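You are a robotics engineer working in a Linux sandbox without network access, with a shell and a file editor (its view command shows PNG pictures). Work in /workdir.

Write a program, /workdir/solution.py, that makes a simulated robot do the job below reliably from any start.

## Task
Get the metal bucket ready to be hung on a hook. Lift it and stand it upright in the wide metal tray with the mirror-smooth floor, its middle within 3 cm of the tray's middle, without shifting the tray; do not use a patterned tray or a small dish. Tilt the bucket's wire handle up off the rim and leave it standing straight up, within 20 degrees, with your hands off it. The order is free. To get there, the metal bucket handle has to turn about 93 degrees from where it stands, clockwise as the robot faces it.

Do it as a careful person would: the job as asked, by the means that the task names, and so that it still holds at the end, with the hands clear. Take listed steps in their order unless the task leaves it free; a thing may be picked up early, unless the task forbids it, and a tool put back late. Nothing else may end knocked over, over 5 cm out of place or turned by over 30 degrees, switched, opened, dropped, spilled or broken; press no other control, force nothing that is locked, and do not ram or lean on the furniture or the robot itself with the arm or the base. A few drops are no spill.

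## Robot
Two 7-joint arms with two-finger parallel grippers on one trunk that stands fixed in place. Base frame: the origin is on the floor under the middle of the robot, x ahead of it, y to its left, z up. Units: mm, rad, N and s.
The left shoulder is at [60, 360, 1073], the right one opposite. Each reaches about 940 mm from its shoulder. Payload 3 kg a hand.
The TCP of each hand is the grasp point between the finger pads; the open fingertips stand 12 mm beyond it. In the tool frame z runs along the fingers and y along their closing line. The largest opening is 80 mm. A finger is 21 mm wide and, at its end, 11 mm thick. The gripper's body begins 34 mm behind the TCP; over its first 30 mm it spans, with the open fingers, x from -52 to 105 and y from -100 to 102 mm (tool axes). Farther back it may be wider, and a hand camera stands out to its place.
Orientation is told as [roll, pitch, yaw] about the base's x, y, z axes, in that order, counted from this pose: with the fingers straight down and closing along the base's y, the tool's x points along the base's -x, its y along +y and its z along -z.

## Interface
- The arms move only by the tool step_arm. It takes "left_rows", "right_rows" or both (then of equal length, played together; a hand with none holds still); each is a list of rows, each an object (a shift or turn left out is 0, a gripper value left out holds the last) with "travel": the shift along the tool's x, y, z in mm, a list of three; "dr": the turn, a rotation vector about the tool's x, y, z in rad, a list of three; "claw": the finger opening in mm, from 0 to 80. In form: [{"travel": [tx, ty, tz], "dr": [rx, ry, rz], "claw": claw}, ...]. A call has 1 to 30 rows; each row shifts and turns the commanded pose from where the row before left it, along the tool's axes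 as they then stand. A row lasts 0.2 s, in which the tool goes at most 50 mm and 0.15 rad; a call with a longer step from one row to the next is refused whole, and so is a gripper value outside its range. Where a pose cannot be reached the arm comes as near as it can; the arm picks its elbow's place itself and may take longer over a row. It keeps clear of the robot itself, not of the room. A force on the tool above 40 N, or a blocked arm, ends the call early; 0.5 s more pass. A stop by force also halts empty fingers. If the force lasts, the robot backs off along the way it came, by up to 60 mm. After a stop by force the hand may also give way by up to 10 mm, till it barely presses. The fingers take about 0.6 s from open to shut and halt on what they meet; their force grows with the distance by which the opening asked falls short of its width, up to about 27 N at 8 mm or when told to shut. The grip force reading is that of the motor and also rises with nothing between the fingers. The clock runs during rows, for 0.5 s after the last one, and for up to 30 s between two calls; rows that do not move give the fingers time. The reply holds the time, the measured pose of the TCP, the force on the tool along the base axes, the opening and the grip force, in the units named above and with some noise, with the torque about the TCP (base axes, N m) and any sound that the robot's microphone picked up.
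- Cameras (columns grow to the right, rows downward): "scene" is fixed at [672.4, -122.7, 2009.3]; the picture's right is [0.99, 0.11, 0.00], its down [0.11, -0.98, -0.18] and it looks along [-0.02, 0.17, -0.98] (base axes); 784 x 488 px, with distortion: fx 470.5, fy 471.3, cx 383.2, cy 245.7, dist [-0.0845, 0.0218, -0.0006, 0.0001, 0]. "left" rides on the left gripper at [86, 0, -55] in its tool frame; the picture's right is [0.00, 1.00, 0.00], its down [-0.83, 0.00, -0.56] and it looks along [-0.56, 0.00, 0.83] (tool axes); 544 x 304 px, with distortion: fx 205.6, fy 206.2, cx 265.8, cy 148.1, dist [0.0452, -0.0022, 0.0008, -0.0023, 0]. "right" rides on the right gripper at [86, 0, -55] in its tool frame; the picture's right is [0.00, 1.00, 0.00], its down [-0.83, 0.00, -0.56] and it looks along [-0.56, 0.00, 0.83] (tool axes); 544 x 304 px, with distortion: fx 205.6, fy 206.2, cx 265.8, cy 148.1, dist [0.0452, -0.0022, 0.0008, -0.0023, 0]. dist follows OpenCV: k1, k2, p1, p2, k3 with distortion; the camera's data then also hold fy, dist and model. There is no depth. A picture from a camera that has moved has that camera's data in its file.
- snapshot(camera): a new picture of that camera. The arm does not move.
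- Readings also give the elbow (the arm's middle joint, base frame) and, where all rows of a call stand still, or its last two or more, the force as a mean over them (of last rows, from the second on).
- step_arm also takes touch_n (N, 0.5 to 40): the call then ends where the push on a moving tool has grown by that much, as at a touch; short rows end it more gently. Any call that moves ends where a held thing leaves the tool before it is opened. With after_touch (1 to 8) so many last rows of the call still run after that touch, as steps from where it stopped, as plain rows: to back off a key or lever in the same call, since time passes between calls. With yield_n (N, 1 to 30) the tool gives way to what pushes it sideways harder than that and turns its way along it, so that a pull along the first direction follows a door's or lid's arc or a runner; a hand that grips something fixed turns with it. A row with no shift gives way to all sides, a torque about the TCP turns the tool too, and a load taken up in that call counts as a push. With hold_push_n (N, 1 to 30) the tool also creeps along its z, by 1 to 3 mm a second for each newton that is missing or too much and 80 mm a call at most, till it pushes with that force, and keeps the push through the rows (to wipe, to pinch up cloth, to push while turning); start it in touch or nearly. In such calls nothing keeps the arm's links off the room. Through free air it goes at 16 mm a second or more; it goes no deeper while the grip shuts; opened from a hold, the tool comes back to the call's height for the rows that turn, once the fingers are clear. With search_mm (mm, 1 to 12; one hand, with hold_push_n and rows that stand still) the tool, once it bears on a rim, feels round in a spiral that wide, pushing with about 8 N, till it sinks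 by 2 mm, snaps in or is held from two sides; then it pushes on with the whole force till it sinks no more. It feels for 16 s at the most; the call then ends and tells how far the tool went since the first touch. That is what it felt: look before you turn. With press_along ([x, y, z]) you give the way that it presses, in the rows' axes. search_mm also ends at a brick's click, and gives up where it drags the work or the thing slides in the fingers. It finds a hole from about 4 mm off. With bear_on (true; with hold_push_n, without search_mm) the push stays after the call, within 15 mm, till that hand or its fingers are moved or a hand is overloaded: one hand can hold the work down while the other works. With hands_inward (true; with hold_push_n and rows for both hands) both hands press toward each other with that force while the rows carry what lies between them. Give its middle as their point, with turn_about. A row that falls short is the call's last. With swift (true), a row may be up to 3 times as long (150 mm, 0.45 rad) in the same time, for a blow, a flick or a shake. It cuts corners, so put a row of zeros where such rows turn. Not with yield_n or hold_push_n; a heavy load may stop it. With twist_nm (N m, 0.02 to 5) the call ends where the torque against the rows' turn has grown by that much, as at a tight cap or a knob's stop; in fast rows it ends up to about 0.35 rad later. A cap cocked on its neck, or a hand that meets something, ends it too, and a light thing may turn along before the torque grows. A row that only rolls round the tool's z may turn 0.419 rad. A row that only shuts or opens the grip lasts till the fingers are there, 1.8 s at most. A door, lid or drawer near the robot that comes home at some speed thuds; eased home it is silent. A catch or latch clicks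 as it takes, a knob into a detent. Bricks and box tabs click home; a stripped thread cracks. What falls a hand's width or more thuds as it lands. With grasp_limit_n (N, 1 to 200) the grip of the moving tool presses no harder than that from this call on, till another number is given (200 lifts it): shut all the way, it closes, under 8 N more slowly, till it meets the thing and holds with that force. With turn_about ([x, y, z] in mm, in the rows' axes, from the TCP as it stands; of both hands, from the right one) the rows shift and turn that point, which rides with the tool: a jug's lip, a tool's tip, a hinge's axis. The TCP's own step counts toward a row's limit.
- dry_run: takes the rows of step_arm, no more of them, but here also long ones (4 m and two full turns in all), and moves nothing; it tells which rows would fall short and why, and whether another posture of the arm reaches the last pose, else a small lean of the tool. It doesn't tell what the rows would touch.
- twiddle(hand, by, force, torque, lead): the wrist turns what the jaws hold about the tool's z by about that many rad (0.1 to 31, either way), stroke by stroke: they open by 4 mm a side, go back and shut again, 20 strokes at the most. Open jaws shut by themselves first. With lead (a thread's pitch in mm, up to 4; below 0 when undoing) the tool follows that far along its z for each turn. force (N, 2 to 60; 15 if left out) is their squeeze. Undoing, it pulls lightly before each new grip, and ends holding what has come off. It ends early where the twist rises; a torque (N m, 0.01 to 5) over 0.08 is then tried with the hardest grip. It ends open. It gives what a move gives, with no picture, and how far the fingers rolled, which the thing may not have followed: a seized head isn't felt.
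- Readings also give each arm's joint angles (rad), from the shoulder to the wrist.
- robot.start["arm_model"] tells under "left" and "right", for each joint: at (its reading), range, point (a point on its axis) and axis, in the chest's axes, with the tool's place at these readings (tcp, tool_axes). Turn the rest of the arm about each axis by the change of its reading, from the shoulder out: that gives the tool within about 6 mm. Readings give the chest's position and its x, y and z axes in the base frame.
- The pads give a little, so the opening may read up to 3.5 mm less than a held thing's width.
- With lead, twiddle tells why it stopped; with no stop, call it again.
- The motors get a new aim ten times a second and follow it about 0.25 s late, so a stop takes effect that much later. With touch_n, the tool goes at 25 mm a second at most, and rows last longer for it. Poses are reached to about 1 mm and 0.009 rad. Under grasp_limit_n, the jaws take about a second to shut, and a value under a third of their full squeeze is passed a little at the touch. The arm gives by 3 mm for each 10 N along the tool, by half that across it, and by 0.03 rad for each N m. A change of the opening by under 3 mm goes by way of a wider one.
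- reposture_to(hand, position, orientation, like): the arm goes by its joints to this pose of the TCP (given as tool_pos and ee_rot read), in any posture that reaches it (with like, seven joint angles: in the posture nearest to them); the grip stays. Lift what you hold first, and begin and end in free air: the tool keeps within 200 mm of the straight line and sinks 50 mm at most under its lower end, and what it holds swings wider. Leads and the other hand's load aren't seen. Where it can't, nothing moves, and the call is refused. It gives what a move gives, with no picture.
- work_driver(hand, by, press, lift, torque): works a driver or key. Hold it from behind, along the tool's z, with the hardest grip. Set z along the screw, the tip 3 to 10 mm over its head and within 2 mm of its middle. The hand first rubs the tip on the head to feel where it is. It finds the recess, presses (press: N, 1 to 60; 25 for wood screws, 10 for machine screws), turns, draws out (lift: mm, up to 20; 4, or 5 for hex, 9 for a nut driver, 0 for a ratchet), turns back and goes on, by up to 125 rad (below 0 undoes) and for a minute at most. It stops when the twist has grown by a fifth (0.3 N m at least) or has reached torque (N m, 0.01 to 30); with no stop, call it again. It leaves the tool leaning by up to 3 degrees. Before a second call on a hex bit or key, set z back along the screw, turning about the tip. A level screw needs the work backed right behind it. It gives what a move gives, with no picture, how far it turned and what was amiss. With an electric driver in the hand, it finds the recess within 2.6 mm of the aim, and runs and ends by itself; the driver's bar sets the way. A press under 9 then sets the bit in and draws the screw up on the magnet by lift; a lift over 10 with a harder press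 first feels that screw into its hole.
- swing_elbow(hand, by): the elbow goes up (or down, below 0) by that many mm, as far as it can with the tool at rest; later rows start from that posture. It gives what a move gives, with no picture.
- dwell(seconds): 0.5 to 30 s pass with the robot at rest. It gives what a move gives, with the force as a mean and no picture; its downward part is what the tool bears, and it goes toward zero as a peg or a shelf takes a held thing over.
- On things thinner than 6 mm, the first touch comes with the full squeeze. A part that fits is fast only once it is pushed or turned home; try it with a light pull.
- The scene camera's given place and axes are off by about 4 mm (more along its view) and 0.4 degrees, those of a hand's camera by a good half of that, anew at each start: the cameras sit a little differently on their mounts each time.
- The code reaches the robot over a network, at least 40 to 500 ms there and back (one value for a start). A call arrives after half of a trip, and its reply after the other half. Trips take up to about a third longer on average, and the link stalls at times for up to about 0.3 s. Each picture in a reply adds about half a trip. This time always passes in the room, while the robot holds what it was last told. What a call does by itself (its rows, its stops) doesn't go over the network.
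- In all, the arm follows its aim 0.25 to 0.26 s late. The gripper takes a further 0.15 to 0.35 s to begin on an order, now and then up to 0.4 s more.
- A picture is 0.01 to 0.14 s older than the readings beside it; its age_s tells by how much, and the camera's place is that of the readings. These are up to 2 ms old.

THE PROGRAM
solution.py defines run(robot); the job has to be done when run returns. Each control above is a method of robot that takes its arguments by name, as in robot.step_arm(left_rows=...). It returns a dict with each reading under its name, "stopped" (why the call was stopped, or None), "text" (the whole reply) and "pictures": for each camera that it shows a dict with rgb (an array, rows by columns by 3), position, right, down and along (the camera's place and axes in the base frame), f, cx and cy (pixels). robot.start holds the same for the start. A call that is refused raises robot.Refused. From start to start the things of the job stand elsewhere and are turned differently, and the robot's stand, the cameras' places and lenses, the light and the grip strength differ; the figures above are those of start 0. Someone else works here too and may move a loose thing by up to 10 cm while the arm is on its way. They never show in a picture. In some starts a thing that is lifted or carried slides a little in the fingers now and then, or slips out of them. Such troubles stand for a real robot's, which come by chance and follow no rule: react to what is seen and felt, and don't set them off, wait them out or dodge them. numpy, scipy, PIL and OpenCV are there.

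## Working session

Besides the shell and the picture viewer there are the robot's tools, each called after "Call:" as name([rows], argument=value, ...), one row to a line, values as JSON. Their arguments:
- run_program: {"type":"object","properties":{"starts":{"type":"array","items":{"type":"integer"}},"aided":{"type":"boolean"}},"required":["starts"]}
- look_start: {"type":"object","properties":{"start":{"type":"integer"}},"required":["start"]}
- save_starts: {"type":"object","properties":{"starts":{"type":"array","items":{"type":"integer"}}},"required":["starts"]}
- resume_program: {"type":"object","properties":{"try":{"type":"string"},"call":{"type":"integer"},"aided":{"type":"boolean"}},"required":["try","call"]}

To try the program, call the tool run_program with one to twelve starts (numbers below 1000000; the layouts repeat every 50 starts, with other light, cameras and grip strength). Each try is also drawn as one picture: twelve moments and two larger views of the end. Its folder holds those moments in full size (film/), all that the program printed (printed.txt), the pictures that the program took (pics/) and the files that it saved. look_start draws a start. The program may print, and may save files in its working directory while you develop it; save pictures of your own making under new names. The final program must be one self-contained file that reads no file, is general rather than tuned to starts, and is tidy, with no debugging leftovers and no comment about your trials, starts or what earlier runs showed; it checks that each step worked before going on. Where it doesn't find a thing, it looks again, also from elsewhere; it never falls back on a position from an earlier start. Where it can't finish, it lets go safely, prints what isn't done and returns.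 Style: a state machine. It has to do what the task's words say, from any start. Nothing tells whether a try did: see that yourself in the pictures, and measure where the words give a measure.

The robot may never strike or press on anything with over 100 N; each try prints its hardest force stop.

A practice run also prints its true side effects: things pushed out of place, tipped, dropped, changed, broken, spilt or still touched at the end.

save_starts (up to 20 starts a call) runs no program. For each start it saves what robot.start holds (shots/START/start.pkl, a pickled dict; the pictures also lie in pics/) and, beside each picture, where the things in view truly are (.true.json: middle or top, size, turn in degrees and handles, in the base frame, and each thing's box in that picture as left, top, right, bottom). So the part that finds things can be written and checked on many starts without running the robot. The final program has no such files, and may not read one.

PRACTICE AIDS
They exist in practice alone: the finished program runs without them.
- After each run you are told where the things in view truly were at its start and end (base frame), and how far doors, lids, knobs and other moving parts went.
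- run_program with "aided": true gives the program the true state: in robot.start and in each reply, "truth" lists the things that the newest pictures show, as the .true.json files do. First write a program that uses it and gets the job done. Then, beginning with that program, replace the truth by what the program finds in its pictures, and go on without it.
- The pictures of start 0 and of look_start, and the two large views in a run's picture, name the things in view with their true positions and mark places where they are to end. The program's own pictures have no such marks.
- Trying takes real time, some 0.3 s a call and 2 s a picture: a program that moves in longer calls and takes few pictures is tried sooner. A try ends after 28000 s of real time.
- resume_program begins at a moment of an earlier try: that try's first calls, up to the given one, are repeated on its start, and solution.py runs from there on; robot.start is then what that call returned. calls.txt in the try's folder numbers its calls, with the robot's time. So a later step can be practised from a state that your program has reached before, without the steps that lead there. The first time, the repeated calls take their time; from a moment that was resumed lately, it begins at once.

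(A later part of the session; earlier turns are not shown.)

```bash
cd /workdir && sed -n 1,520p solution.py
```

```text
"""Stand the metal bucket in the plain tray and leave its wire handle upright.

The bucket and the tray are found as circles in the pictures.  If the handle
does not face the carrying hand, the bucket is first slid and turned by its
lip.  One slanted finger then scoops the wire up, the hand takes the handle
with a finger under it, and sets the bucket down in the tray.

The job is a state machine in which INSPECT checks the work and picks the next step:

    SURVEY -> MEASURE_TRAY -> INSPECT -> FINISH
    INSPECT -> TURN -> MEASURE_TRAY
    INSPECT -> RAISE or REACH -> LIFT -> CARRY -> ALIGN -> SET_DOWN -> RELEASE -> MEASURE_TRAY

SEARCH and FIND_TRAY look again for what is lost; GIVE_UP follows a state that keeps failing.

Units: mm, rad, N and s, in the robot's base frame.
"""
from collections import Counter
from dataclasses import dataclass
from enum import Enum, auto
from typing import NamedTuple

import cv2
import numpy as np
from scipy import ndimage, signal
from scipy.spatial.transform import Rotation

UP = np.array([0.0, 0.0, 1.0])
FLAT = np.array([1.0, 1.0, 0.0])
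deg = np.radians

# The bucket, measured from the midpoint between the handle's two pivots.
HANDLE_RADIUS = 146.0
HANDLE_REST = deg(93)
WIRE_THICKNESS = 5.0
LIP_RADIUS = 136.5
LIP_HEIGHT = 18.5
FOOT_RADIUS = 104.0
FOOT_DEPTH = 240.0

# The tray, and heights over the ground.
TRAY_RADIUS = 145.0
TABLE_HEIGHT = 750.0
TRAY_FLOOR = TABLE_HEIGHT + 5
TRAY_RIM = TABLE_HEIGHT + 30
STANDING_LIP = TABLE_HEIGHT + FOOT_DEPTH + LIP_HEIGHT + 2

# The hand and the arm.
FINGERS_DOWN = np.diag([-1.0, 1.0, -1.0])
FINGERTIP = 12.0
CAMERA_PLACE = np.array([86.0, 0.0, -55.0])
CAMERA_SLANT = deg(34.2)
WRIST_BACK = 207.0
WRIST_ASIDE = 88.0
WRIST_REACH = 719.0
ARM_RANGE = 1000.0
WIDE_OPEN = 80.0
CLEAR_HEIGHT = 1230.0
LEAST_LOAD = 2.5


# ------------------------------------------------------------------ geometry

def unit(v):
    return v / np.linalg.norm(v, axis=-1, keepdims=True)


def wrap(angle):
    return (angle + np.pi) % (2 * np.pi) - np.pi


def compass(angle):
    """The level unit vector(s) at this azimuth."""
    return np.stack([np.cos(angle), np.sin(angle), np.zeros_like(angle)], -1)


def azimuth(v):
    return np.arctan2(v[1], v[0])


def level_distance(a, b):
    return float(np.linalg.norm((a - b)[:2]))


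def rotation(vector):
    return Rotation.from_rotvec(vector).as_matrix()


def rotation_vector(matrix):
    return Rotation.from_matrix(matrix).as_rotvec()


def swing(a, b):
    """The shortest rotation vector that takes unit vector a to unit vector b."""
    axis = np.cross(a, b)
    size = np.linalg.norm(axis)
    return axis * (np.arctan2(size, a @ b) / size) if size > 1e-9 else np.zeros(3)


def tool_frame(z, y):
    """Tool axes as columns: fingers along z, closing along y."""
    z = unit(z)
    y = unit(y - z * (y @ z))
    return np.stack([np.cross(y, z), y, z], 1)


def slanted(outward, pitch):
    """Axes of a hand that points against `outward`, `pitch` below level, with y upward."""
    return tool_frame(-outward * np.cos(pitch) - UP * np.sin(pitch), UP)


def raised(pose, height):
    return pose[0] + UP * height, pose[1]


@dataclass
class Bucket:
    """Where the bucket stands, and how its handle stands if that is known."""
    pivot: np.ndarray
    axis: np.ndarray
    facing: float = None
    lean: float = None

    @classmethod
    def standing_at(cls, place):
        """A bucket upright on the table, right under or over this point."""
        return cls(place * FLAT + UP * (STANDING_LIP - LIP_HEIGHT), UP)

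    def outward(self, angle):
        """The radial unit vector(s) of the bucket at this azimuth."""
        return compass(angle) @ rotation(swing(UP, self.axis)).T

    def ring(self, radius, height, angle):
        return self.pivot + self.axis * height + self.outward(angle) * radius

    def wire(self, facing, lean, along=0.0):
        """Points of a handle that leans from upright toward `facing`; 0 is its apex."""
        lean, along = np.asarray(lean)[..., None], np.asarray(along)[..., None]
        apex = self.outward(facing) * np.sin(lean) + self.axis * np.cos(lean)
        side = self.outward(facing + np.pi / 2)
        return self.pivot + HANDLE_RADIUS * (apex * np.cos(along) + side * np.sin(along))

    @property
    def lip(self):
        return self.pivot + self.axis * LIP_HEIGHT

    @property
    def foot(self):
        return self.pivot - self.axis * FOOT_DEPTH

    @property
    def middle(self):
        return self.pivot - self.axis * (FOOT_DEPTH - LIP_HEIGHT) / 2

    @property
    def tilt(self):
        return float(np.arccos(min(1.0, self.axis[2])))

    @property
    def handle_is_up(self):
        return self.lean is not None and abs(self.lean) < deg(45)


# -------------------------------------------------------------------- vision

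class Picture:
    """A camera's picture, read at points of the room."""

    def __init__(self, data):
        self.eye = np.array(data["position"], float)
        self.axes = np.array([data["right"], data["down"], data["along"]], float)
        self.focal = np.array([data["f"], data["fy"]], float)
        self.centre = np.array([data["cx"], data["cy"]], float)
        self.distortion = data["dist"]
        self.colour = cv2.GaussianBlur(np.log(data["rgb"].astype(np.float32) + 12), (0, 0), 0.6)

    def pixel_size(self, points):
        """How many mm one pixel covers at these points."""
        return np.maximum((points - self.eye) @ self.axes[2], 20.0) / self.focal[0]

    def project(self, points):
        """The pixels of these points, and which of them are in view."""
        x, y, z = np.moveaxis((points - self.eye) @ self.axes.T, -1, 0)
        x, y = x / np.maximum(z, 1.0), y / np.maximum(z, 1.0)
        k1, k2, p1, p2, k3 = self.distortion
        r2 = np.minimum(x * x + y * y, 3.0)
        gain = 1 + r2 * (k1 + r2 * (k2 + r2 * k3))
        bent = np.stack([x * gain + 2 * p1 * x * y + p2 * (r2 + 2 * x * x),
                         y * gain + 2 * p2 * x * y + p1 * (r2 + 2 * y * y)], -1)
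        pixels = bent * self.focal + self.centre
        limit = np.array(self.colour.shape[1::-1]) - 1
        seen = (z > 20) & (r2 < 3.0) & np.all((pixels > 1) & (pixels < limit - 1), -1)
        return np.clip(pixels, 0, limit).astype(np.float32), seen

    def read(self, points):
        """The log colour at a 2-D array of points, and which of them are in view."""
        pixels, seen = self.project(points)
        colour = cv2.remap(self.colour, pixels, None, cv2.INTER_CUBIC, borderMode=cv2.BORDER_REPLICATE)
        return colour, seen

    def thin_lines(self, directions):
        """For each direction and pixel, how clearly a thin light or dark line runs there (0 to 1)."""
        x, y = np.meshgrid(np.arange(-5, 6), np.arange(-5, 6))
        maps = []
        for angle in np.arange(directions) * np.pi / directions:
            cos, sin = np.cos(angle), np.sin(angle)
            strip = np.clip(6 - abs(x * cos + y * sin), 0, 3) * np.clip(1 - abs(y * cos - x * sin), 0, 1)
            middle = cv2.filter2D(self.colour, -1, strip / strip.sum())
            left, right = (cv2.warpAffine(middle, np.array([[1, 0, -sin * side], [0, 1, cos * side]]),
                                          middle.shape[1::-1], borderMode=cv2.BORDER_REPLICATE)
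                           for side in (-2, 2))
            ridge = np.maximum(middle - np.maximum(left, right), np.minimum(left, right) - middle)
            ridge = np.maximum(ridge.max(-1), 0)
            maps.append(cv2.dilate(ridge / (ridge + 0.04), np.ones((3, 3))))
        return np.array(maps)


def level_grid(half_width, cell):
    """Offsets of a square level grid round the origin."""
    ticks = np.arange(-int(half_width / cell), int(half_width / cell) + 1) * cell
    return np.stack(np.broadcast_arrays(ticks[None], ticks[:, None], 0.0), -1)


def is_smooth(picture, centre):
    """Whether the surface round a point is free of pattern."""
    offsets = level_grid(75.0, picture.pixel_size(centre))
    colour, seen = picture.read(centre + offsets)
    radius = np.linalg.norm(offsets, axis=-1)
    inside = seen & (radius > 35) & (radius < 75)
    return inside.sum() > 20 and np.quantile(np.hypot(*np.gradient(colour.mean(-1)))[inside], 0.3) < 0.02


def find_rings(picture, around, span, radius, least):
    """Centres of level rings with a smooth inside, the clearest first.

    They lie within `span` of a point and at its height.  A ring's votes (up
    to 1, at `least` so many) tell how well the edges under it run along it.
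    """
    cell = 3.0
    offsets = level_grid(radius + 9, cell)
    grid = around + level_grid(span + radius + 9, cell)
    colour, seen = picture.read(grid)
    dy, dx = np.gradient(cv2.GaussianBlur(colour, (0, 0), 0.8), axis=(0, 1))
    slope = dx + 1j * dy
    direction = seen * (slope ** 2).sum(-1) / ((abs(slope) ** 2).sum(-1) + 0.002)
    spoke = offsets[..., 0] + 1j * offsets[..., 1]
    ring = np.clip(1 - abs(abs(spoke) - radius + 1.5) / 7, 0, 1)
    ring /= ring.sum()
    votes = signal.fftconvolve(direction, ring * np.exp(-2j * np.angle(spoke)), "valid").real
    votes /= np.sqrt(np.maximum(signal.fftconvolve(seen, ring, "valid"), 0.3))
    margin = len(ring) // 2
    peaks = (votes == ndimage.maximum_filter(votes, 15)) & (votes > least)
    centres = grid[margin:-margin, margin:-margin][peaks][np.argsort(-votes[peaks])]
    return [centre for centre in centres[:6] if is_smooth(picture, centre)]


class Rim(NamedTuple):
    centre: np.ndarray
    axis: np.ndarray
    quality: float


def fit_rim(picture, centre, axis, radius, spread, outer=False):
    """Shift and tilt a circle onto the upper (or `outer`) outline of a rim in the picture.

    `spread` tells how far the guess may be off: level, in height and in tilt.
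    An outline is an edge with no parallel edge just beyond it.
    """
    random = np.random.default_rng(0)
    angles = np.linspace(0, 2 * np.pi, 180, endpoint=False)
    per_pixel, middle, beyond = 4, 80, 12
    across = np.arange(-middle, middle + 1)[:, None] / per_pixel
    spread = np.repeat(spread, [2, 1, 2])
    change, scatter = np.zeros(5), spread
    for blur in (10, 4, 1):
        tilted = rotation(np.append(change[3:], 0)) @ axis
        spokes = compass(angles) @ rotation(swing(UP, tilted)).T * radius
        points = centre + change[:3] + spokes
        normal = unit(np.cross(np.cross(tilted, spokes), points - picture.eye))
        normal *= np.sign((normal * (spokes if outer else tilted)).sum(1))[:, None]
        pixel = picture.pixel_size(points)[:, None]
        colour, seen = picture.read(points[:, None] + (normal * pixel)[:, None] * across)
        slope = np.roll(colour, -2, 1) - np.roll(colour, 2, 1)
        edge = np.linalg.norm(ndimage.gaussian_filter1d(slope, 1, 0, mode="wrap"), axis=-1)
        edge /= edge + 0.07
        outline = (edge - 0.6 * np.roll(edge, -beyond, 1)) * seen * np.roll(seen, -beyond, 1)
        outline[:, :2] = outline[:, -beyond - 2:] = 0
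        outline = ndimage.gaussian_filter1d(outline, blur, 1) / max(seen[:, middle].sum(), 60)
        effect = np.hstack([normal, np.cross(spokes, normal)[:, :2]]) / pixel * per_pixel
        origin = change
        for _ in range(5):
            trials = change + random.standard_normal((600, 5)) * scatter
            places = np.clip(np.rint((trials - origin) @ effect.T).astype(int) + middle, 0, 2 * middle)
            fits = outline[np.arange(len(angles)), places].sum(1)
            best = np.argsort(0.005 * ((trials / spread) ** 2).sum(1) - fits)[:30]
            change = trials[best].mean(0)
            scatter = 0.7 * trials[best].std(0) + 0.3 * scatter
        scatter = np.maximum(scatter, spread * blur / 40)
    return Rim(centre + change[:3], rotation(np.append(change[3:], 0)) @ axis, float(fits[best].mean()))


def fit_bucket(picture, guesses, spread):
    """The bucket whose lip fits best near one of these guesses, the first preferred; or None."""
    rims = [fit_rim(picture, guess.lip, guess.axis, LIP_RADIUS, spread) for guess in guesses]
    best = max(rims, key=lambda rim: rim.quality - level_distance(rim.centre, guesses[0].lip) / 1500)
    return Bucket(best.centre - best.axis * LIP_HEIGHT, best.axis) if best.quality > 0.42 else None


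def track_bucket(picture, known):
    """The bucket in a hand's picture, also if it has been moved or tipped a little; or None."""
    rings = find_rings(picture, known.lip * FLAT + UP * STANDING_LIP, 150, LIP_RADIUS, 0.3)
    guesses = [known] + [Bucket.standing_at(ring) for ring in rings[:3]]
    return fit_bucket(picture, guesses, (8, 3, 0.03)) or fit_bucket(picture, guesses, (15, 10, 0.1))


def mean_bucket(buckets):
    return Bucket(np.mean([b.pivot for b in buckets], 0), unit(np.mean([b.axis for b in buckets], 0)))


def track_tray(picture, known, span=130):
    """The middle of the tray's rim, also if it is half hidden or has clearly been moved; or None."""
    guesses = [known] + find_rings(picture, known, span, TRAY_RADIUS, 0.3)[:2]
    rims = [fit_rim(picture, guess, UP, TRAY_RADIUS, (6, 1, 0.002), outer=True) for guess in guesses]
    best = max(rims, key=lambda rim: rim.quality)
    if best.quality < max(1.2 * rims[0].quality, 0.33):
        best = rims[0]
    return best.centre * FLAT + UP * known[2] if best.quality > 0.25 else None


def wire_evidence(picture, bucket, facings, leans):
    """For each facing and lean, how much the picture speaks for a handle that stands so."""
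    directions = 12
    lines = picture.thin_lines(directions)
    along = np.linspace(-np.pi / 2, np.pi / 2, 61)
    evidence = []
    for facing in facings:
        points = bucket.wire(facing, leans[:, None], along)
        pixels, seen = picture.project(points)
        column, row = np.moveaxis(np.rint(pixels).astype(int), -1, 0)
        course = np.gradient(pixels, axis=1)
        direction = np.rint(np.arctan2(course[..., 1], course[..., 0]) / np.pi * directions).astype(int)
        # Leave out what lies behind the wall or right in front of the lip.
        rays = points - picture.eye
        rays *= ((bucket.lip - picture.eye) @ bucket.axis / (rays @ bucket.axis))[..., None]
        off_lip = np.linalg.norm(picture.eye + rays - bucket.lip, axis=-1) - LIP_RADIUS
        above = (points - bucket.lip) @ bucket.axis > 0
        seen &= np.where(above, abs(off_lip + 8) > 14, off_lip > 10)
        length = np.minimum(np.linalg.norm(course, axis=-1), 4.0)
        evidence.append((seen * length * (lines[direction % directions, row, column] - 0.5)).sum(1))
    return np.array(evidence)


def find_handle(views):
    """The handle's facing and lean from (picture, bucket) pairs.

    A raised handle shows in every view; one that shows nowhere lies on the far side.
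    """
    facings = deg(np.arange(0.0, 360.0, 3.0))
    leans = np.append(deg(np.arange(0.0, 80.0, 2.0)), HANDLE_REST)
    evidence = sum(wire_evidence(picture, bucket, facings, leans) for picture, bucket in views)
    evidence[:, :-1] -= 25
    best, lean = np.unravel_index(evidence.argmax(), evidence.shape)
    near = abs(wrap(facings - facings[best])) < np.pi / 2
    weights = near * np.exp((evidence[:, lean] - evidence.max()) / 2)
    return azimuth(weights @ compass(facings)), leans[lean]


# -------------------------------------------------------------------- motion

class Arm:
    """One arm: its last readings, its commanded pose and its moves.

    A pose is (position, axes); a way is a list of poses joined by straight lines.
    """

    def __init__(self, robot, side):
        self.robot = robot
        self.side = side
        self.sign = 1 if side == "left" else -1
        model = robot.start["arm_model"][side]
        self.shoulder = np.add(robot.start["chest position"], model["point"][1])
        self.read(robot.start)
        self.aim = self.pose

    def read(self, reply):
        turn = Rotation.from_euler("xyz", reply[self.side + "_ee_rot"]).as_matrix()
        self.pose = (np.array(reply[self.side + "_tool_pos"], float), turn @ FINGERS_DOWN)
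        self.force = np.array(reply.get(self.side + "_mean force", reply[self.side + "_force"]), float)
        self.opening = reply[self.side + "_grip_width"]
        self.stopped = reply["stopped"]

    def heading(self, point):
        return azimuth(point - self.shoulder)

    def is_near(self, point):
        return level_distance(point, self.shoulder) < ARM_RANGE

    def swing_and_twist(self, pose):
        """The hand's slant from straight down, and its turn from the wrist's mid position."""
        slant = swing(-UP, pose[1][:, 2])
        upright = rotation(-slant) @ pose[1] @ FINGERS_DOWN
        neutral = self.heading(pose[0]) - self.sign * deg(45)
        return slant, wrap(azimuth(upright[:, 0]) - neutral)

    def slack(self, way):
        """By how much the arm could stretch further on this way."""
        least = np.inf
        for position, axes in way:
            span = position - axes[:, 2] * WRIST_BACK - self.shoulder
            along = span @ axes[:, 2]
            across = np.linalg.norm(span - along * axes[:, 2]) - WRIST_ASIDE
            least = min(least, WRIST_REACH - np.hypot(along, across))
            if abs(self.swing_and_twist((position, axes))[1]) > deg(150):
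                return -np.inf
        return least

    def route(self, target, start=None):
        """A straight way to a pose that keeps the wrist inside its range."""
        start = start or self.aim
        (slant0, twist0), (slant1, twist1) = map(self.swing_and_twist, (start, target))
        way = []
        for s in (0.25, 0.5, 0.75):
            position = start[0] + (target[0] - start[0]) * s
            yaw = self.heading(position) - self.sign * deg(45) + twist0 + (twist1 - twist0) * s
            slant = slant0 + (slant1 - slant0) * s
            way.append((position, rotation(slant) @ rotation(UP * yaw) @ FINGERS_DOWN))
        return way + [target]

    def rows(self, way, step, turn):
        position, axes = self.aim
        rows = []
        for goal, goal_axes in way:
            spin = rotation_vector(axes.T @ goal_axes)
            count = int(max(1, np.ceil(np.linalg.norm(goal - position) / step),
                            np.ceil(np.linalg.norm(spin) / turn)))
            for _ in range(count):
                rows.append({"travel": (axes.T @ (goal - position) / count).tolist(),
                             "dr": (spin / count).tolist()})
                axes = axes @ rotation(spin / count)
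            position = goal
        return rows

    def can_follow(self, way):
        if self.slack(way) < 5:
            return False
        try:
            reply = self.robot.dry_run(**{self.side + "_rows": self.rows(way, np.inf, np.inf)})
        except self.robot.Refused:
            return False
        return "short" not in reply["text"]

    def play(self, rows, **options):
        try:
            reply = self.robot.step_arm(**{self.side + "_rows": rows}, **options)
        except self.robot.Refused:
            return False
        self.read(reply)
        return not self.stopped and "out of reach" not in reply["text"]

    def follow(self, way, step=40.0, turn=0.13, opening=None, **options):
        """Go along a way, `step` mm and `turn` rad a row at most.  True if it got to the end."""
        rows = self.rows(way, step, turn)
        if opening is not None:
            rows[0]["claw"] = opening
        arrived = all(self.play(rows[i:i + 30], **options) for i in range(0, len(rows), 30))
        arrived = arrived and np.linalg.norm(self.pose[0] - way[-1][0]) < 15
        self.aim = way[-1] if arrived else self.pose
        return arrived

    def shift(self, by, **options):
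        return self.follow([(self.aim[0] + by, self.aim[1])], **options)

    def travel(self, target, opening=None):
        """Go through free air to a pose, by the joints if the straight way falls short."""
        way = self.route(target)
        if self.can_follow(way):
            return self.follow(way, opening=opening)
        above = target[0] * FLAT + UP * max(target[0][2], CLEAR_HEIGHT)
        angles = Rotation.from_matrix(target[1] @ FINGERS_DOWN).as_euler("xyz")
        try:
            self.read(self.robot.reposture_to(hand=self.side, position=above.tolist(),
                                              orientation=angles.tolist()))
        except self.robot.Refused:
            return False
        self.aim = self.pose
        return not self.stopped and self.follow([target], opening=opening)

    def set_fingers(self, opening):
        if not self.play([{"claw": opening}, {}, {}]):
            self.aim = self.pose

    def give_way(self):
        """Follow what pulls on the hand, in short steps, till it bears nothing."""
        for _ in range(40):
            if not self.play([{}] * 3):
                self.aim = self.pose
            if np.linalg.norm(self.force) < LEAST_LOAD:
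                break
            self.shift(unit(self.force) * 3)

    def park(self):
        pose = (self.shoulder + [330.0, self.sign * 90.0, 220.0], FINGERS_DOWN)
        return np.linalg.norm(self.aim[0] - pose[0]) < 20 or self.travel(pose)

    def viewing_pose(self, eye, target):
        """The hand's pose that puts its camera at `eye`, looking at `target`."""
        along = unit(target - eye)
        axes = tool_frame(along, np.cross(UP, along)) @ rotation([0, CAMERA_SLANT, 0])
        return eye - axes @ CAMERA_PLACE, axes

    def view(self, subject, target, side, stands):
        """Bring the camera to the first stand (distance, height) in reach on that side of a thing."""
        poses = [self.viewing_pose(subject * FLAT + compass(side) * distance + UP * height, target)
                 for distance, height in stands]
        return any(self.slack([pose]) > 15 and self.travel(pose, opening=WIDE_OPEN) for pose in poses)


# ------------------------------------------------------------------- the job

# Where the hands' cameras stand: on which side of a thing, and at what (distance, height).
```

```bash
cd /workdir && sed -n 520,1010p solution.py
```

```text
# Where the hands' cameras stand: on which side of a thing, and at what (distance, height).
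VIEW_SIDE = {"left": deg(135), "right": deg(-130)}
VIEW_STANDS = ((290, 1245), (330, 1225), (380, 1205), (440, 1195), (500, 1195))
WATCH_SIDE = deg(115)
WATCH_STANDS = ((380, 1160), (440, 1160))
SEARCH_STANDS = ((330, 1380), (420, 1350), (500, 1320))

# How the handle may face, counted from the direction toward the right shoulder.
FACING_RANGE = (deg(16), deg(60))
FACING_BEST = deg(35)

# Where the handle is raised: how far from the right shoulder at most, and from the tray at least.
WORKING_REACH = 815.0
WORKING_GAP = 305.0

# How the hands pinch the lip and scoop the wire.
PINCH_PITCH = deg(80)
PINCH_OPENING = 45.0
LIP_OPENINGS = (3.0, 20.0)
SCOOP_PITCH = deg(45)
SCOOP_OPENING = 62.0
SCOOP_RADII = (136.5, 133.0, 140.0)

# How the bucket hangs in the right hand.
CARRY_FACING = deg(45)
CARRY_FOOT = TRAY_RIM + 20
WIRE_IN_GRIP = 11.0
WIRE_BEHIND_PADS = 28.0
WIRE_OPENINGS = (1.5, 9.0)
HANGING_LOAD = 6.0
MOST_ROLL = deg(1.8)

# When the job counts as done, with a margin for what the cameras can tell.
MOST_OFFSET = 20.0
MOST_TILT = deg(5)
MOST_LEAN = deg(11)


class State(Enum):
    SURVEY = auto()
    SEARCH = auto()
    MEASURE_TRAY = auto()
    INSPECT = auto()
    TURN = auto()
    RAISE = auto()
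    REACH = auto()
    LIFT = auto()
    CARRY = auto()
    ALIGN = auto()
    SET_DOWN = auto()
    FIND_TRAY = auto()
    RELEASE = auto()
    GIVE_UP = auto()
    FINISH = auto()


class Job:
    """The state machine: each state is a method that returns the next state."""

    VISIT_LIMITS = {State.SEARCH: 4, State.TURN: 8, State.RAISE: 7, State.REACH: 6,
                    State.FIND_TRAY: 4, State.RELEASE: 10}
    VISIT_LIMIT = 24

    def __init__(self, robot):
        self.robot = robot
        self.left, self.right = Arm(robot, "left"), Arm(robot, "right")
        self.bucket = None
        self.tray = None
        self.visits = Counter()
        self.missed_scoops = 0
        self.lifted_at = None
        self.at_handle = False

    def run(self):
        state = State.SURVEY
        while state:
            self.visits[state] += 1
            if self.visits[state] > self.VISIT_LIMITS.get(state, self.VISIT_LIMIT):
                print(f"{state.name} keeps failing.")
                state = State.GIVE_UP
            state = getattr(self, "on_" + state.name.lower())()

    # -------------------------------------------------------------- helpers

    def look(self, camera):
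        return Picture(self.robot.snapshot(camera=camera)["pictures"][camera])

    def other(self, arm):
        return self.right if arm is self.left else self.left

    def look_from_side(self, arm, subject, target):
        """A picture of a thing from this hand's side; the other arm makes room if need be."""
        if not arm.view(subject, target, VIEW_SIDE[arm.side], VIEW_STANDS):
            self.other(arm).park()
            arm.view(subject, target, VIEW_SIDE[arm.side], VIEW_STANDS)
        return self.look(arm.side)

    def spot(self, picture):
        """Look over the arms' reach for what is not known yet.  True if both things are known."""
        ahead, span = np.array([750.0, 0.0, 0.0]), 650
        if self.bucket is None:
            rings = find_rings(picture, ahead + UP * STANDING_LIP, span, LIP_RADIUS, 0.6)
            rings = [ring for ring in rings if self.left.is_near(ring) or self.right.is_near(ring)]
            self.bucket = Bucket.standing_at(rings[0]) if rings else None
        if self.bucket is not None and self.tray is None:
            rings = find_rings(picture, ahead + UP * TRAY_RIM, span, TRAY_RADIUS, 0.6)
            rings = [ring for ring in rings
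                     if self.right.is_near(ring) and level_distance(ring, self.bucket.pivot) > 200]
            self.tray = rings[0] if rings else None
        return self.bucket is not None and self.tray is not None

    def bucket_is_still_there(self, arm):
        """Check the bucket's place from close by, and correct it."""
        seen = fit_bucket(self.look(arm.side), [self.bucket], (10, 2, 0.005))
        if seen is None or np.linalg.norm(seen.pivot - self.bucket.pivot) > 10:
            return False
        self.bucket.pivot = (self.bucket.pivot + seen.pivot) / 2
        return True

    def bucket_covers_tray(self):
        return level_distance(self.bucket.pivot, self.tray) < TRAY_RADIUS + FOOT_RADIUS

    def shortcomings(self):
        """The parts of the job that were not seen to be done."""
        bucket = self.bucket
        placed = (bucket is not None and self.tray is not None and bucket.tilt < MOST_TILT
                  and level_distance(bucket.middle, self.tray) < MOST_OFFSET)
        upright = bucket is not None and bucket.lean is not None and abs(bucket.lean) < MOST_LEAN
        parts = {"standing the bucket in the middle of the tray": placed, "raising the handle": upright}
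        return [part for part, done in parts.items() if not done]

    def facing_offset(self, facing):
        return wrap(facing - self.right.heading(self.bucket.pivot) - np.pi)

    def holds_wire(self):
        return WIRE_OPENINGS[0] < self.right.opening < WIRE_OPENINGS[1]

    def keeps_hold(self):
        """Shut the right hand's fingers again if they have given way.

        True if the wire is between the pads, or hangs behind them with the bucket's weight.
        """
        arm = self.right
        arm.play([{}] * 3)
        for _ in range(4):
            if arm.opening >= WIRE_OPENINGS[1]:
                arm.set_fingers(0)
        return self.holds_wire() or -arm.force[2] > HANGING_LOAD

    def hanging_bucket(self):
        """The bucket as it should hang on the right hand's lower finger."""
        position, axes = self.right.pose
        depth = WIRE_IN_GRIP if self.right.opening > WIRE_OPENINGS[0] else WIRE_BEHIND_PADS
        apex = position - axes[:, 2] * depth - UP * abs(self.right.opening - WIRE_THICKNESS) / 2
        return Bucket(apex - UP * HANDLE_RADIUS, UP)

    def carry_to(self, place):
        """Carry the hanging bucket level to a place, starting and stopping gently."""
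        arm = self.right
        self.left.park()
        start, start_axes = arm.aim
        axes = slanted(-compass(arm.heading(place) + CARRY_FACING), 0.0)
        end = (place + axes[:, 2] * WIRE_IN_GRIP) * FLAT + UP * start[2]
        spin = rotation_vector(axes @ start_axes.T)
        eased = (1 - np.cos(np.linspace(0, np.pi, 29)[1:])) / 2
        way = [(start + (end - start) * s, rotation(spin * s) @ start_axes) for s in eased]
        arrived = arm.follow(way)
        self.bucket = Bucket.standing_at(self.hanging_bucket().pivot)
        return arrived

    def lower_onto(self, floor):
        """Lower the hanging bucket till it touches.  True if that was at about this height."""
        arm = self.right
        if arm.shift(UP * (floor + 12 - self.hanging_bucket().foot[2]), step=4, touch_n=7):
            arm.shift(-UP * 22, step=1.5, touch_n=7)
        return self.hanging_bucket().foot[2] < floor + 17

    def let_go(self):
        """Ease the right hand's grip, unload its lower finger and draw it back.

        True if it came free; if it catches on the wire, it goes back in.
        """
        arm = self.right
        arm.set_fingers(max(arm.opening, 12))
        arm.give_way()
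        arm.set_fingers(max(arm.opening, 35))
        position, axes = arm.aim
        out = position - axes[:, 2] * 70
        away = out - unit(axes[:, 2] * FLAT) * 50 + UP * 60
        self.at_handle = not arm.follow([(out, axes), (away, axes)], step=12, touch_n=2)
        if self.at_handle:
            arm.follow([(position, axes)], step=6)
        return not self.at_handle

    # ---------------------------------------------------------------- plans

    def working_place(self):
        """Where to slide the bucket: in the right arm's reach, off the tray and well on the table."""
        here = self.bucket.pivot
        if self.bucket_covers_tray():
            return here
        places = here + level_grid(350, 10).reshape(-1, 3)
        places = places[(places[:, 0] <= here[0]) & (places[:, 0] >= min(here[0], self.tray[0]) - 30)]
        moved, from_arm, from_tray = (np.linalg.norm((places - point)[:, :2], axis=1)
                                      for point in (here, self.right.shoulder, self.tray))
        too_far, too_near = np.maximum([from_arm - WORKING_REACH, WORKING_GAP - from_tray], 0)
        return places[np.argmin(moved + 3 * too_far + 10 * too_near)]

    def dragging_way(self, angle, before, slide, after):
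        """A hand's way from a pinch on the lip at this azimuth: a turn, a slide and a turn.

        The bucket turns flat on its foot, and slides with the pinched side a little raised.
        """
        bucket = self.bucket
        lift = UP * min(12.0, np.linalg.norm(slide) / 4)
        first, last = (np.linspace(0, turn, 2 + int(abs(turn) * 4)) for turn in (before, after))
        stops = ([(0, turned) for turned in first] + [(lift, before), (slide + lift, before)]
                 + [(slide, before + turned) for turned in last])
        pinch = bucket.ring(LIP_RADIUS, LIP_HEIGHT - 5, angle) - bucket.pivot
        return [(bucket.pivot + offset + rotation(UP * turned) @ pinch,
                 slanted(compass(angle + turned), PINCH_PITCH)) for offset, turned in stops]

    def best_dragging_way(self, arm, slide, turn):
        """The way on which this hand best slides and turns the bucket so much, or None.

        The pinch has to lead on the slide: dragged sideways, the bucket would tip.
        """
        bucket = self.bucket
        far = np.linalg.norm(slide) > 25
        off_pivots = deg(75) if bucket.handle_is_up else deg(20)
        best, best_score = None, -np.inf
        for askew in range(-40, 41, 10) if far else range(0, 360, 10):
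            for before in np.linspace(0, turn, 7 if far else 1):
                angle = azimuth(slide) + deg(askew) - before
                if abs(abs(wrap(angle - bucket.facing)) - np.pi / 2) > off_pivots:
                    way = self.dragging_way(angle, before, slide, turn - before)
                    slack = arm.slack(way + [raised(way[0], 70), raised(way[-1], 70)])
                    score = min(slack, 80) - 2 * far * abs(askew)
                    if slack > 12 and score > best_score:
                        best, best_score = way, score
        return best

    def turning_plan(self):
        """A hand and its way for as much of the slide and turn as can be made, or None."""
        bucket = self.bucket
        for place in np.linspace(self.working_place(), bucket.pivot, 3):
            turn = wrap(self.right.heading(place) + np.pi + FACING_BEST - bucket.facing)
            for share in (1.0, 0.75, 0.5, 0.25):
                for arm in (self.left, self.right):
                    way = self.best_dragging_way(arm, place - bucket.pivot, turn * share)
                    if way:
                        return arm, way
        return None

    def fingertip_pose(self, radius, height):
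        """The scooping hand with its lower fingertip so far out and up from the pivots."""
        bucket = self.bucket
        axes = slanted(bucket.outward(bucket.facing), SCOOP_PITCH)
        tip = bucket.ring(radius, height, bucket.facing)
        return tip - axes[:, 2] * FINGERTIP + axes[:, 1] * SCOOP_OPENING / 2, axes

    def handle_arc(self):
        """The scooping hand's way while its lower finger leads the wire upright."""
        bucket = self.bucket
        axes = slanted(bucket.outward(bucket.facing), SCOOP_PITCH)
        offset = axes[:, 1] * (SCOOP_OPENING / 2 - 3) + axes[:, 2] * 8
        leans = deg(np.linspace(65, 2, 6))
        return [(bucket.wire(bucket.facing, lean) + offset, axes) for lean in leans]

    def grip_pose(self, lean=0.0):
        """The right hand with one finger over the handle's apex and one under it.

        At an upright handle the hand is level; at a leaning one it slants to clear the lip.
        """
        bucket = self.bucket
        axes = slanted(bucket.outward(bucket.facing), abs(lean))
        return bucket.wire(bucket.facing, lean) + axes[:, 2] * WIRE_IN_GRIP + UP * 3.6, axes

    # --------------------------------------------------------------- states

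    def on_survey(self):
        """Find the bucket and the tray in the scene camera's picture."""
        return State.MEASURE_TRAY if self.spot(self.look("scene")) else State.SEARCH

    def on_search(self):
        """Look again with the arms out of the way, then with each hand's camera."""
        self.left.park()
        self.right.park()
        if self.visits[State.SEARCH] < 3 and self.spot(self.look("scene")):
            return State.MEASURE_TRAY
        for ahead in (650.0, 800.0):
            for arm in (self.left, self.right):
                target = np.array([ahead, arm.sign * 200.0, 880.0])
                if (arm.view(target, target, VIEW_SIDE[arm.side], SEARCH_STANDS)
                        and self.spot(self.look(arm.side))):
                    return State.MEASURE_TRAY
        return State.SEARCH

    def on_measure_tray(self):
        """Measure the tray's middle with the right hand's camera, unless the bucket hides it."""
        tray = track_tray(self.look_from_side(self.right, self.tray, self.tray), self.tray)
        if tray is not None or not self.bucket_covers_tray():
            self.tray = tray
        return State.SEARCH if self.tray is None else State.INSPECT

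    def on_inspect(self):
        """Measure the bucket and its handle from both sides, and choose what to do next."""
        known, pictures, found = self.bucket, [], []
        for arm in (self.left, self.right):
            pictures.append(self.look_from_side(arm, known.pivot, known.pivot - UP * 10))
            found.append(track_bucket(pictures[-1], known))
            if found[-1] is None:
                self.bucket = None
                return State.SEARCH
            if level_distance(found[-1].pivot, known.pivot) > 50:
                self.bucket = found[-1]
                return State.INSPECT
        self.bucket = found[-1]
        found = [fit_bucket(picture, [mean_bucket(found)], (6, 3, 0.03)) for picture in pictures]
        if not all(found) or np.linalg.norm(found[0].pivot - found[1].pivot) > 12:
            return State.INSPECT
        bucket = self.bucket = mean_bucket(found)
        bucket.facing, bucket.lean = find_handle(list(zip(pictures, found)))
        if not self.shortcomings():
            return State.FINISH
        if bucket.handle_is_up and np.cos(self.facing_offset(bucket.facing) - FACING_BEST) < 0:
            bucket.facing, bucket.lean = bucket.facing + np.pi, -bucket.lean
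        faces_hand = FACING_RANGE[0] < self.facing_offset(bucket.facing) < FACING_RANGE[1]
        if not faces_hand or self.right.slack(self.handle_arc() + [raised(self.grip_pose(), 60)]) < 8:
            return State.TURN
        return State.REACH if bucket.handle_is_up else State.RAISE

    def on_turn(self):
        """Pinch the lip, and slide and turn the bucket till its handle faces the right hand."""
        plan = self.turning_plan()
        if plan is None:
            print("Neither hand can turn the bucket where it stands.")
            return State.GIVE_UP
        arm, way = plan
        self.other(arm).park()
        if not arm.travel(raised(way[0], 70), opening=PINCH_OPENING):
            return State.INSPECT
        if self.bucket_is_still_there(arm) and arm.follow(way[:1], step=8, touch_n=6):
            arm.set_fingers(0)
            if LIP_OPENINGS[0] < arm.opening < LIP_OPENINGS[1]:
                arm.follow(way[1:], step=12, turn=0.07, touch_n=18)
                position, axes = arm.pose
                self.bucket = Bucket.standing_at(position + unit(axes[:, 1] * FLAT) * LIP_RADIUS)
            arm.set_fingers(PINCH_OPENING)
        arm.shift(UP * 80, step=20)
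        return State.MEASURE_TRAY

    def on_raise(self):
        """Slip the lower finger under the wire and lead the handle upright."""
        arm = self.right
        self.left.park()
        if not arm.travel(self.fingertip_pose(165, 60), opening=SCOOP_OPENING):
            return State.INSPECT
        radius = SCOOP_RADII[self.missed_scoops % len(SCOOP_RADII)]
        if not (self.bucket_is_still_there(arm)
                and arm.follow([self.fingertip_pose(162, -24)], step=15, touch_n=6)):
            arm.follow([self.fingertip_pose(185, 90)], step=25)
            return State.INSPECT
        self.at_handle = True
        if (arm.follow([self.fingertip_pose(radius, -24), self.fingertip_pose(radius, 30)], step=5)
                and arm.follow(self.handle_arc(), step=12)
                and arm.follow([self.grip_pose()], step=10, turn=0.1)):
            arm.set_fingers(0)
            if self.holds_wire():
                return State.LIFT
        self.missed_scoops += 1
        return State.RELEASE

    def on_reach(self):
        """Take a handle that is already up, and bring it fully upright."""
        arm = self.right
        self.left.park()
        position, axes = self.grip_pose(self.bucket.lean)
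        if not arm.travel((position - axes[:, 2] * 70, axes), opening=SCOOP_OPENING):
            return State.INSPECT
        self.at_handle = True
        if arm.follow([(position, axes)], step=8, touch_n=6):
            arm.set_fingers(0)
            arc = [self.grip_pose(lean) for lean in np.linspace(self.bucket.lean, 0, 5)]
            if self.holds_wire() and arm.follow(arc, step=6):
                return State.LIFT
        return State.RELEASE

    def on_lift(self):
        """Lift the bucket by its handle till its foot clears the tray's rim."""
        arm = self.right
        if self.lifted_at is None or not self.bucket_covers_tray():
            self.lifted_at = self.bucket.pivot
        arrived = arm.shift(UP * (CARRY_FOOT - self.hanging_bucket().foot[2]), step=6)
        if not self.keeps_hold():
            return State.RELEASE
        return State.CARRY if arrived else State.LIFT

    def on_carry(self):
        """Carry the bucket over the tray."""
        arrived = self.carry_to(self.tray)
        if not self.keeps_hold():
            return State.RELEASE
        return State.ALIGN if arrived else State.CARRY

    def on_align(self):
        """Watch with the left hand's camera, and make the bucket hang plumb over the tray's middle."""
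        arm = self.right
        self.left.view(self.tray, self.tray + UP * 130, WATCH_SIDE, WATCH_STANDS)
        if not self.keeps_hold():
            return State.RELEASE
        picture = self.look("left")
        tray = track_tray(picture, self.tray)
        if tray is None:
            return State.FIND_TRAY
        if level_distance(tray, self.tray) > 20:
            self.tray = tray
            return State.CARRY
        self.tray = (tray + self.tray) / 2
        bucket = fit_bucket(picture, [self.hanging_bucket()], (10, 3, 0.05)) or self.hanging_bucket()
        position, axes = arm.aim
        roll = swing(bucket.axis, UP) @ axes[:, 2]
        may_roll = self.visits[State.ALIGN] % 4 > 0  # three times in a row at most
        if abs(roll) > MOST_ROLL and may_roll:
            arm.follow([(position, axes @ rotation([0, 0, roll]))], turn=0.015)
            return State.ALIGN
        foot = fit_rim(picture, bucket.foot, bucket.axis, FOOT_RADIUS, (6, 1.5, 0.002), outer=True)
        middle = foot.centre + bucket.middle - bucket.foot
        arm.shift((self.tray - middle) * FLAT, step=4)
        return State.SET_DOWN

    def on_set_down(self):
        """Lower the bucket onto the tray's floor; lift it again if it meets the rim instead."""
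        hover = self.right.aim
        if self.lower_onto(TRAY_FLOOR) or not self.keeps_hold():
            return State.RELEASE
        self.right.follow([hover], step=6)
        return State.FIND_TRAY

    def on_find_tray(self):
        """Take the bucket out of the way and look for the tray from above; ALIGN then checks it."""
        self.carry_to(self.lifted_at)
        if not self.keeps_hold():
            return State.RELEASE
        tray = track_tray(self.look("scene"), self.tray, span=220)
        if tray is not None:
            self.tray = tray
        return State.CARRY

    def on_release(self):
        """Let go of the handle.  If the finger catches on it, lift the bucket to set it down anew."""
        if self.let_go():
            return State.MEASURE_TRAY
        self.right.set_fingers(0)
        return State.LIFT

    def on_give_up(self):
        """Put a bucket that is held back on the table, let go and say what is not done."""
        if self.at_handle and self.lifted_at is not None and self.keeps_hold():
            self.carry_to(self.lifted_at)
            self.lower_onto(TABLE_HEIGHT)
        if self.at_handle:
            self.let_go()
        missing = " and ".join(self.shortcomings() or ["the last check"])
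        print(f"Not done, or not seen to be done: {missing}.")
        return State.FINISH

    def on_finish(self):
        """Take both hands clear."""
        self.left.park()
        if self.at_handle:
            print("The right hand is caught on the handle and stays there.")
        else:
            self.right.park()
        return None


def run(robot):
    Job(robot).run()
```

Call:
run_program(starts=[40,41,42,43,44,45,46,47,48,49], aided=false)

```text
start 40: the program ran to its end; ended at 137 s after 68 calls; force stops 0; side effects: none; picture: runs/040_start40/film.png
truly, at the start (base frame, mm): metal bucket middle [631.0, 223.0, 880.0], turned -131.0 degrees; plain metal tray middle [670.0, -250.0, 765.0], turned -90.0 degrees; metal bucket handle middle [561.0, 284.0, 985.0], turned to 93.0 degrees (shut 93.0, open -93.0)
truly, at the end (base frame, mm): metal bucket middle [670.0, -250.0, 885.0], turned -34.0 degrees; plain metal tray middle [670.0, -250.0, 765.0], turned -90.0 degrees; metal bucket handle middle [670.0, -250.0, 1088.0], turned to 0.3 degrees (shut 93.0, open -93.0)
truly, parts that move: metal bucket handle turns from 93 (shut) to -93 (open) degrees: 93 at the start, -0.2 to 93 on the way, 0.3 at the end; green case lid turns from 0 (shut) to 115 (open) degrees: -0 at the start, -0 to -0 on the way, -0 at the end

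start 41: the program ran to its end; ended at 143 s after 68 calls; force stops 0; side effects: none; picture: runs/040_start41/film.png
truly, at the start (base frame, mm): metal bucket middle [728.0, 180.0, 883.0], turned 172.0 degrees; plain metal tray middle [670.0, -250.0, 765.0], turned -90.0 degrees; metal bucket handle middle [738.0, 271.0, 988.0], turned to 93.0 degrees (shut 93.0, open -93.0)
truly, at the end (base frame, mm): metal bucket middle [669.0, -249.0, 885.0], turned -35.0 degrees; plain metal tray middle [670.0, -250.0, 765.0], turned -90.0 degrees; metal bucket handle middle [669.0, -249.0, 1088.0], turned to 0.3 degrees (shut 93.0, open -93.0)
truly, parts that move: metal bucket handle turns from 93 (shut) to -93 (open) degrees: 93 at the start, -0.2 to 93 on the way, 0.3 at the end

start 42: the program ran to its end; ended at 125 s after 72 calls; force stops 0; side effects: none; picture: runs/040_start42/film.png
truly, at the start (base frame, mm): metal bucket middle [751.0, 74.0, 882.0], turned 48.0 degrees; plain metal tray middle [696.0, -304.0, 765.0], turned -178.0 degrees; metal bucket handle middle [817.0, 12.0, 989.0], turned to 93.0 degrees (shut 93.0, open -93.0)
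truly, at the end (base frame, mm): metal bucket middle [696.0, -305.0, 885.0], turned -39.0 degrees; plain metal tray middle [696.0, -304.0, 765.0], turned -178.0 degrees; metal bucket handle middle [696.0, -304.0, 1088.0], turned to -0.2 degrees (shut 93.0, open -93.0)
truly, parts that move: metal bucket handle turns from 93 (shut) to -93 (open) degrees: 93 at the start, -0.2 to 93 on the way, -0.2 at the end

start 43: the program ran to its end; ended at 133 s after 68 calls; force stops 0; side effects: none; picture: runs/040_start43/film.png
truly, at the start (base frame, mm): metal bucket middle [691.0, 335.0, 882.0], turned 64.0 degrees; plain metal tray middle [670.0, -250.0, 765.0], turned -90.0 degrees; metal bucket handle middle [772.0, 294.0, 989.0], turned to 93.0 degrees (shut 93.0, open -93.0)
truly, at the end (base frame, mm): metal bucket middle [665.0, -250.0, 885.0], turned -22.0 degrees; plain metal tray middle [670.0, -250.0, 765.0], turned -90.0 degrees; metal bucket handle middle [665.0, -250.0, 1088.0], turned to 0.1 degrees (shut 93.0, open -93.0)
truly, parts that move: metal bucket handle turns from 93 (shut) to -93 (open) degrees: 93 at the start, -0.1 to 93 on the way, 0.1 at the end

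start 44: the program ran to its end; ended at 161 s after 89 calls; force stops 0; side effects: none; picture: runs/040_start44/film.png
truly, at the start (base frame, mm): metal bucket middle [855.0, 231.0, 884.0], turned 87.0 degrees; plain metal tray middle [804.0, -220.0, 765.0], turned 1.0 degrees; metal bucket handle middle [944.0, 225.0, 992.0], turned to 93.0 degrees (shut 93.0, open -93.0)
truly, at the end (base frame, mm): metal bucket middle [803.0, -222.0, 885.0], turned -31.0 degrees; plain metal tray middle [804.0, -220.0, 765.0], turned 1.0 degrees; metal bucket handle middle [802.0, -223.0, 1088.0], turned to 0.7 degrees (shut 93.0, open -93.0)
truly, parts that move: metal bucket handle turns from 93 (shut) to -93 (open) degrees: 93 at the start, -0.1 to 93 on the way, 0.7 at the end

start 45: the program ran to its end; ended at 101 s after 53 calls; force stops 0; side effects: none; picture: runs/040_start45/film.png
truly, at the start (base frame, mm): metal bucket middle [752.0, 77.0, 880.0], turned 0.0 degrees; plain metal tray middle [724.0, -233.0, 765.0], turned -4.0 degrees; metal bucket handle middle [752.0, -16.0, 985.0], turned to 93.0 degrees (shut 93.0, open -93.0)
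truly, at the end (base frame, mm): metal bucket middle [723.0, -232.0, 885.0], turned -30.0 degrees; plain metal tray middle [724.0, -233.0, 765.0], turned -4.0 degrees; metal bucket handle middle [722.0, -232.0, 1088.0], turned to 0.5 degrees (shut 93.0, open -93.0)
truly, parts that move: metal bucket handle turns from 93 (shut) to -93 (open) degrees: 93 at the start, -0.2 to 93 on the way, 0.5 at the end

start 46: the program ran to its end; ended at 85 s after 48 calls; force stops 0; side effects: none; picture: runs/040_start46/film.png
truly, at the start (base frame, mm): metal bucket middle [754.0, 73.0, 880.0], turned -24.0 degrees; plain metal tray middle [817.0, -292.0, 765.0], turned 89.0 degrees; metal bucket handle middle [716.0, -12.0, 985.0], turned to 93.0 degrees (shut 93.0, open -93.0)
truly, at the end (base frame, mm): metal bucket middle [816.0, -293.0, 885.0], turned -34.0 degrees; plain metal tray middle [817.0, -292.0, 765.0], turned 89.0 degrees; metal bucket handle middle [816.0, -293.0, 1088.0], turned to 0.6 degrees (shut 93.0, open -93.0)
truly, parts that move: metal bucket handle turns from 93 (shut) to -93 (open) degrees: 93 at the start, -1.5 to 93 on the way, 0.6 at the end

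start 47: the program ran to its end; ended at 125 s after 72 calls; force stops 0; side effects: none; picture: runs/040_start47/film.png
truly, at the start (base frame, mm): metal bucket middle [690.0, 218.0, 880.0], turned -35.0 degrees; plain metal tray middle [656.0, -150.0, 765.0], turned -91.0 degrees; metal bucket handle middle [637.0, 142.0, 985.0], turned to 93.0 degrees (shut 93.0, open -93.0)
truly, at the end (base frame, mm): metal bucket middle [655.0, -152.0, 885.0], turned -24.0 degrees; plain metal tray middle [656.0, -150.0, 765.0], turned -91.0 degrees; metal bucket handle middle [655.0, -152.0, 1088.0], turned to 0.6 degrees (shut 93.0, open -93.0)
truly, parts that move: metal bucket handle turns from 93 (shut) to -93 (open) degrees: 93 at the start, 0.1 to 93 on the way, 0.6 at the end

start 48: the program ran to its end; ended at 154 s after 69 calls; force stops 0; side effects: none; picture: runs/040_start48/film.png
truly, at the start (base frame, mm): metal bucket middle [696.0, 249.0, 882.0], turned -66.0 degrees; plain metal tray middle [749.0, -234.0, 765.0], turned -88.0 degrees; metal bucket handle middle [609.0, 211.0, 985.0], turned to 93.0 degrees (shut 93.0, open -93.0)
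truly, at the end (base frame, mm): metal bucket middle [741.0, -233.0, 885.0], turned -28.0 degrees; plain metal tray middle [749.0, -234.0, 765.0], turned -88.0 degrees; metal bucket handle middle [741.0, -233.0, 1088.0], turned to 0.0 degrees (shut 93.0, open -93.0)
truly, parts that move: metal bucket handle turns from 93 (shut) to -93 (open) degrees: 93 at the start, 0 to 93 on the way, 0 at the end

start 49: the program ran to its end; ended at 146 s after 72 calls; force stops 0; side effects: none; picture: runs/040_start49/film.png
truly, at the start (base frame, mm): metal bucket middle [717.0, 127.0, 883.0], turned 18.0 degrees; plain metal tray middle [683.0, -238.0, 765.0], turned -7.0 degrees; metal bucket handle middle [743.0, 39.0, 988.0], turned to 93.0 degrees (shut 93.0, open -93.0)
truly, at the end (base frame, mm): metal bucket middle [681.0, -233.0, 885.0], turned -23.0 degrees; plain metal tray middle [683.0, -238.0, 765.0], turned -7.0 degrees; metal bucket handle middle [681.0, -234.0, 1088.0], turned to 0.4 degrees (shut 93.0, open -93.0)
truly, parts that move: metal bucket handle turns from 93 (shut) to -93 (open) degrees: 93 at the start, -0.2 to 93 on the way, 0.4 at the end
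```

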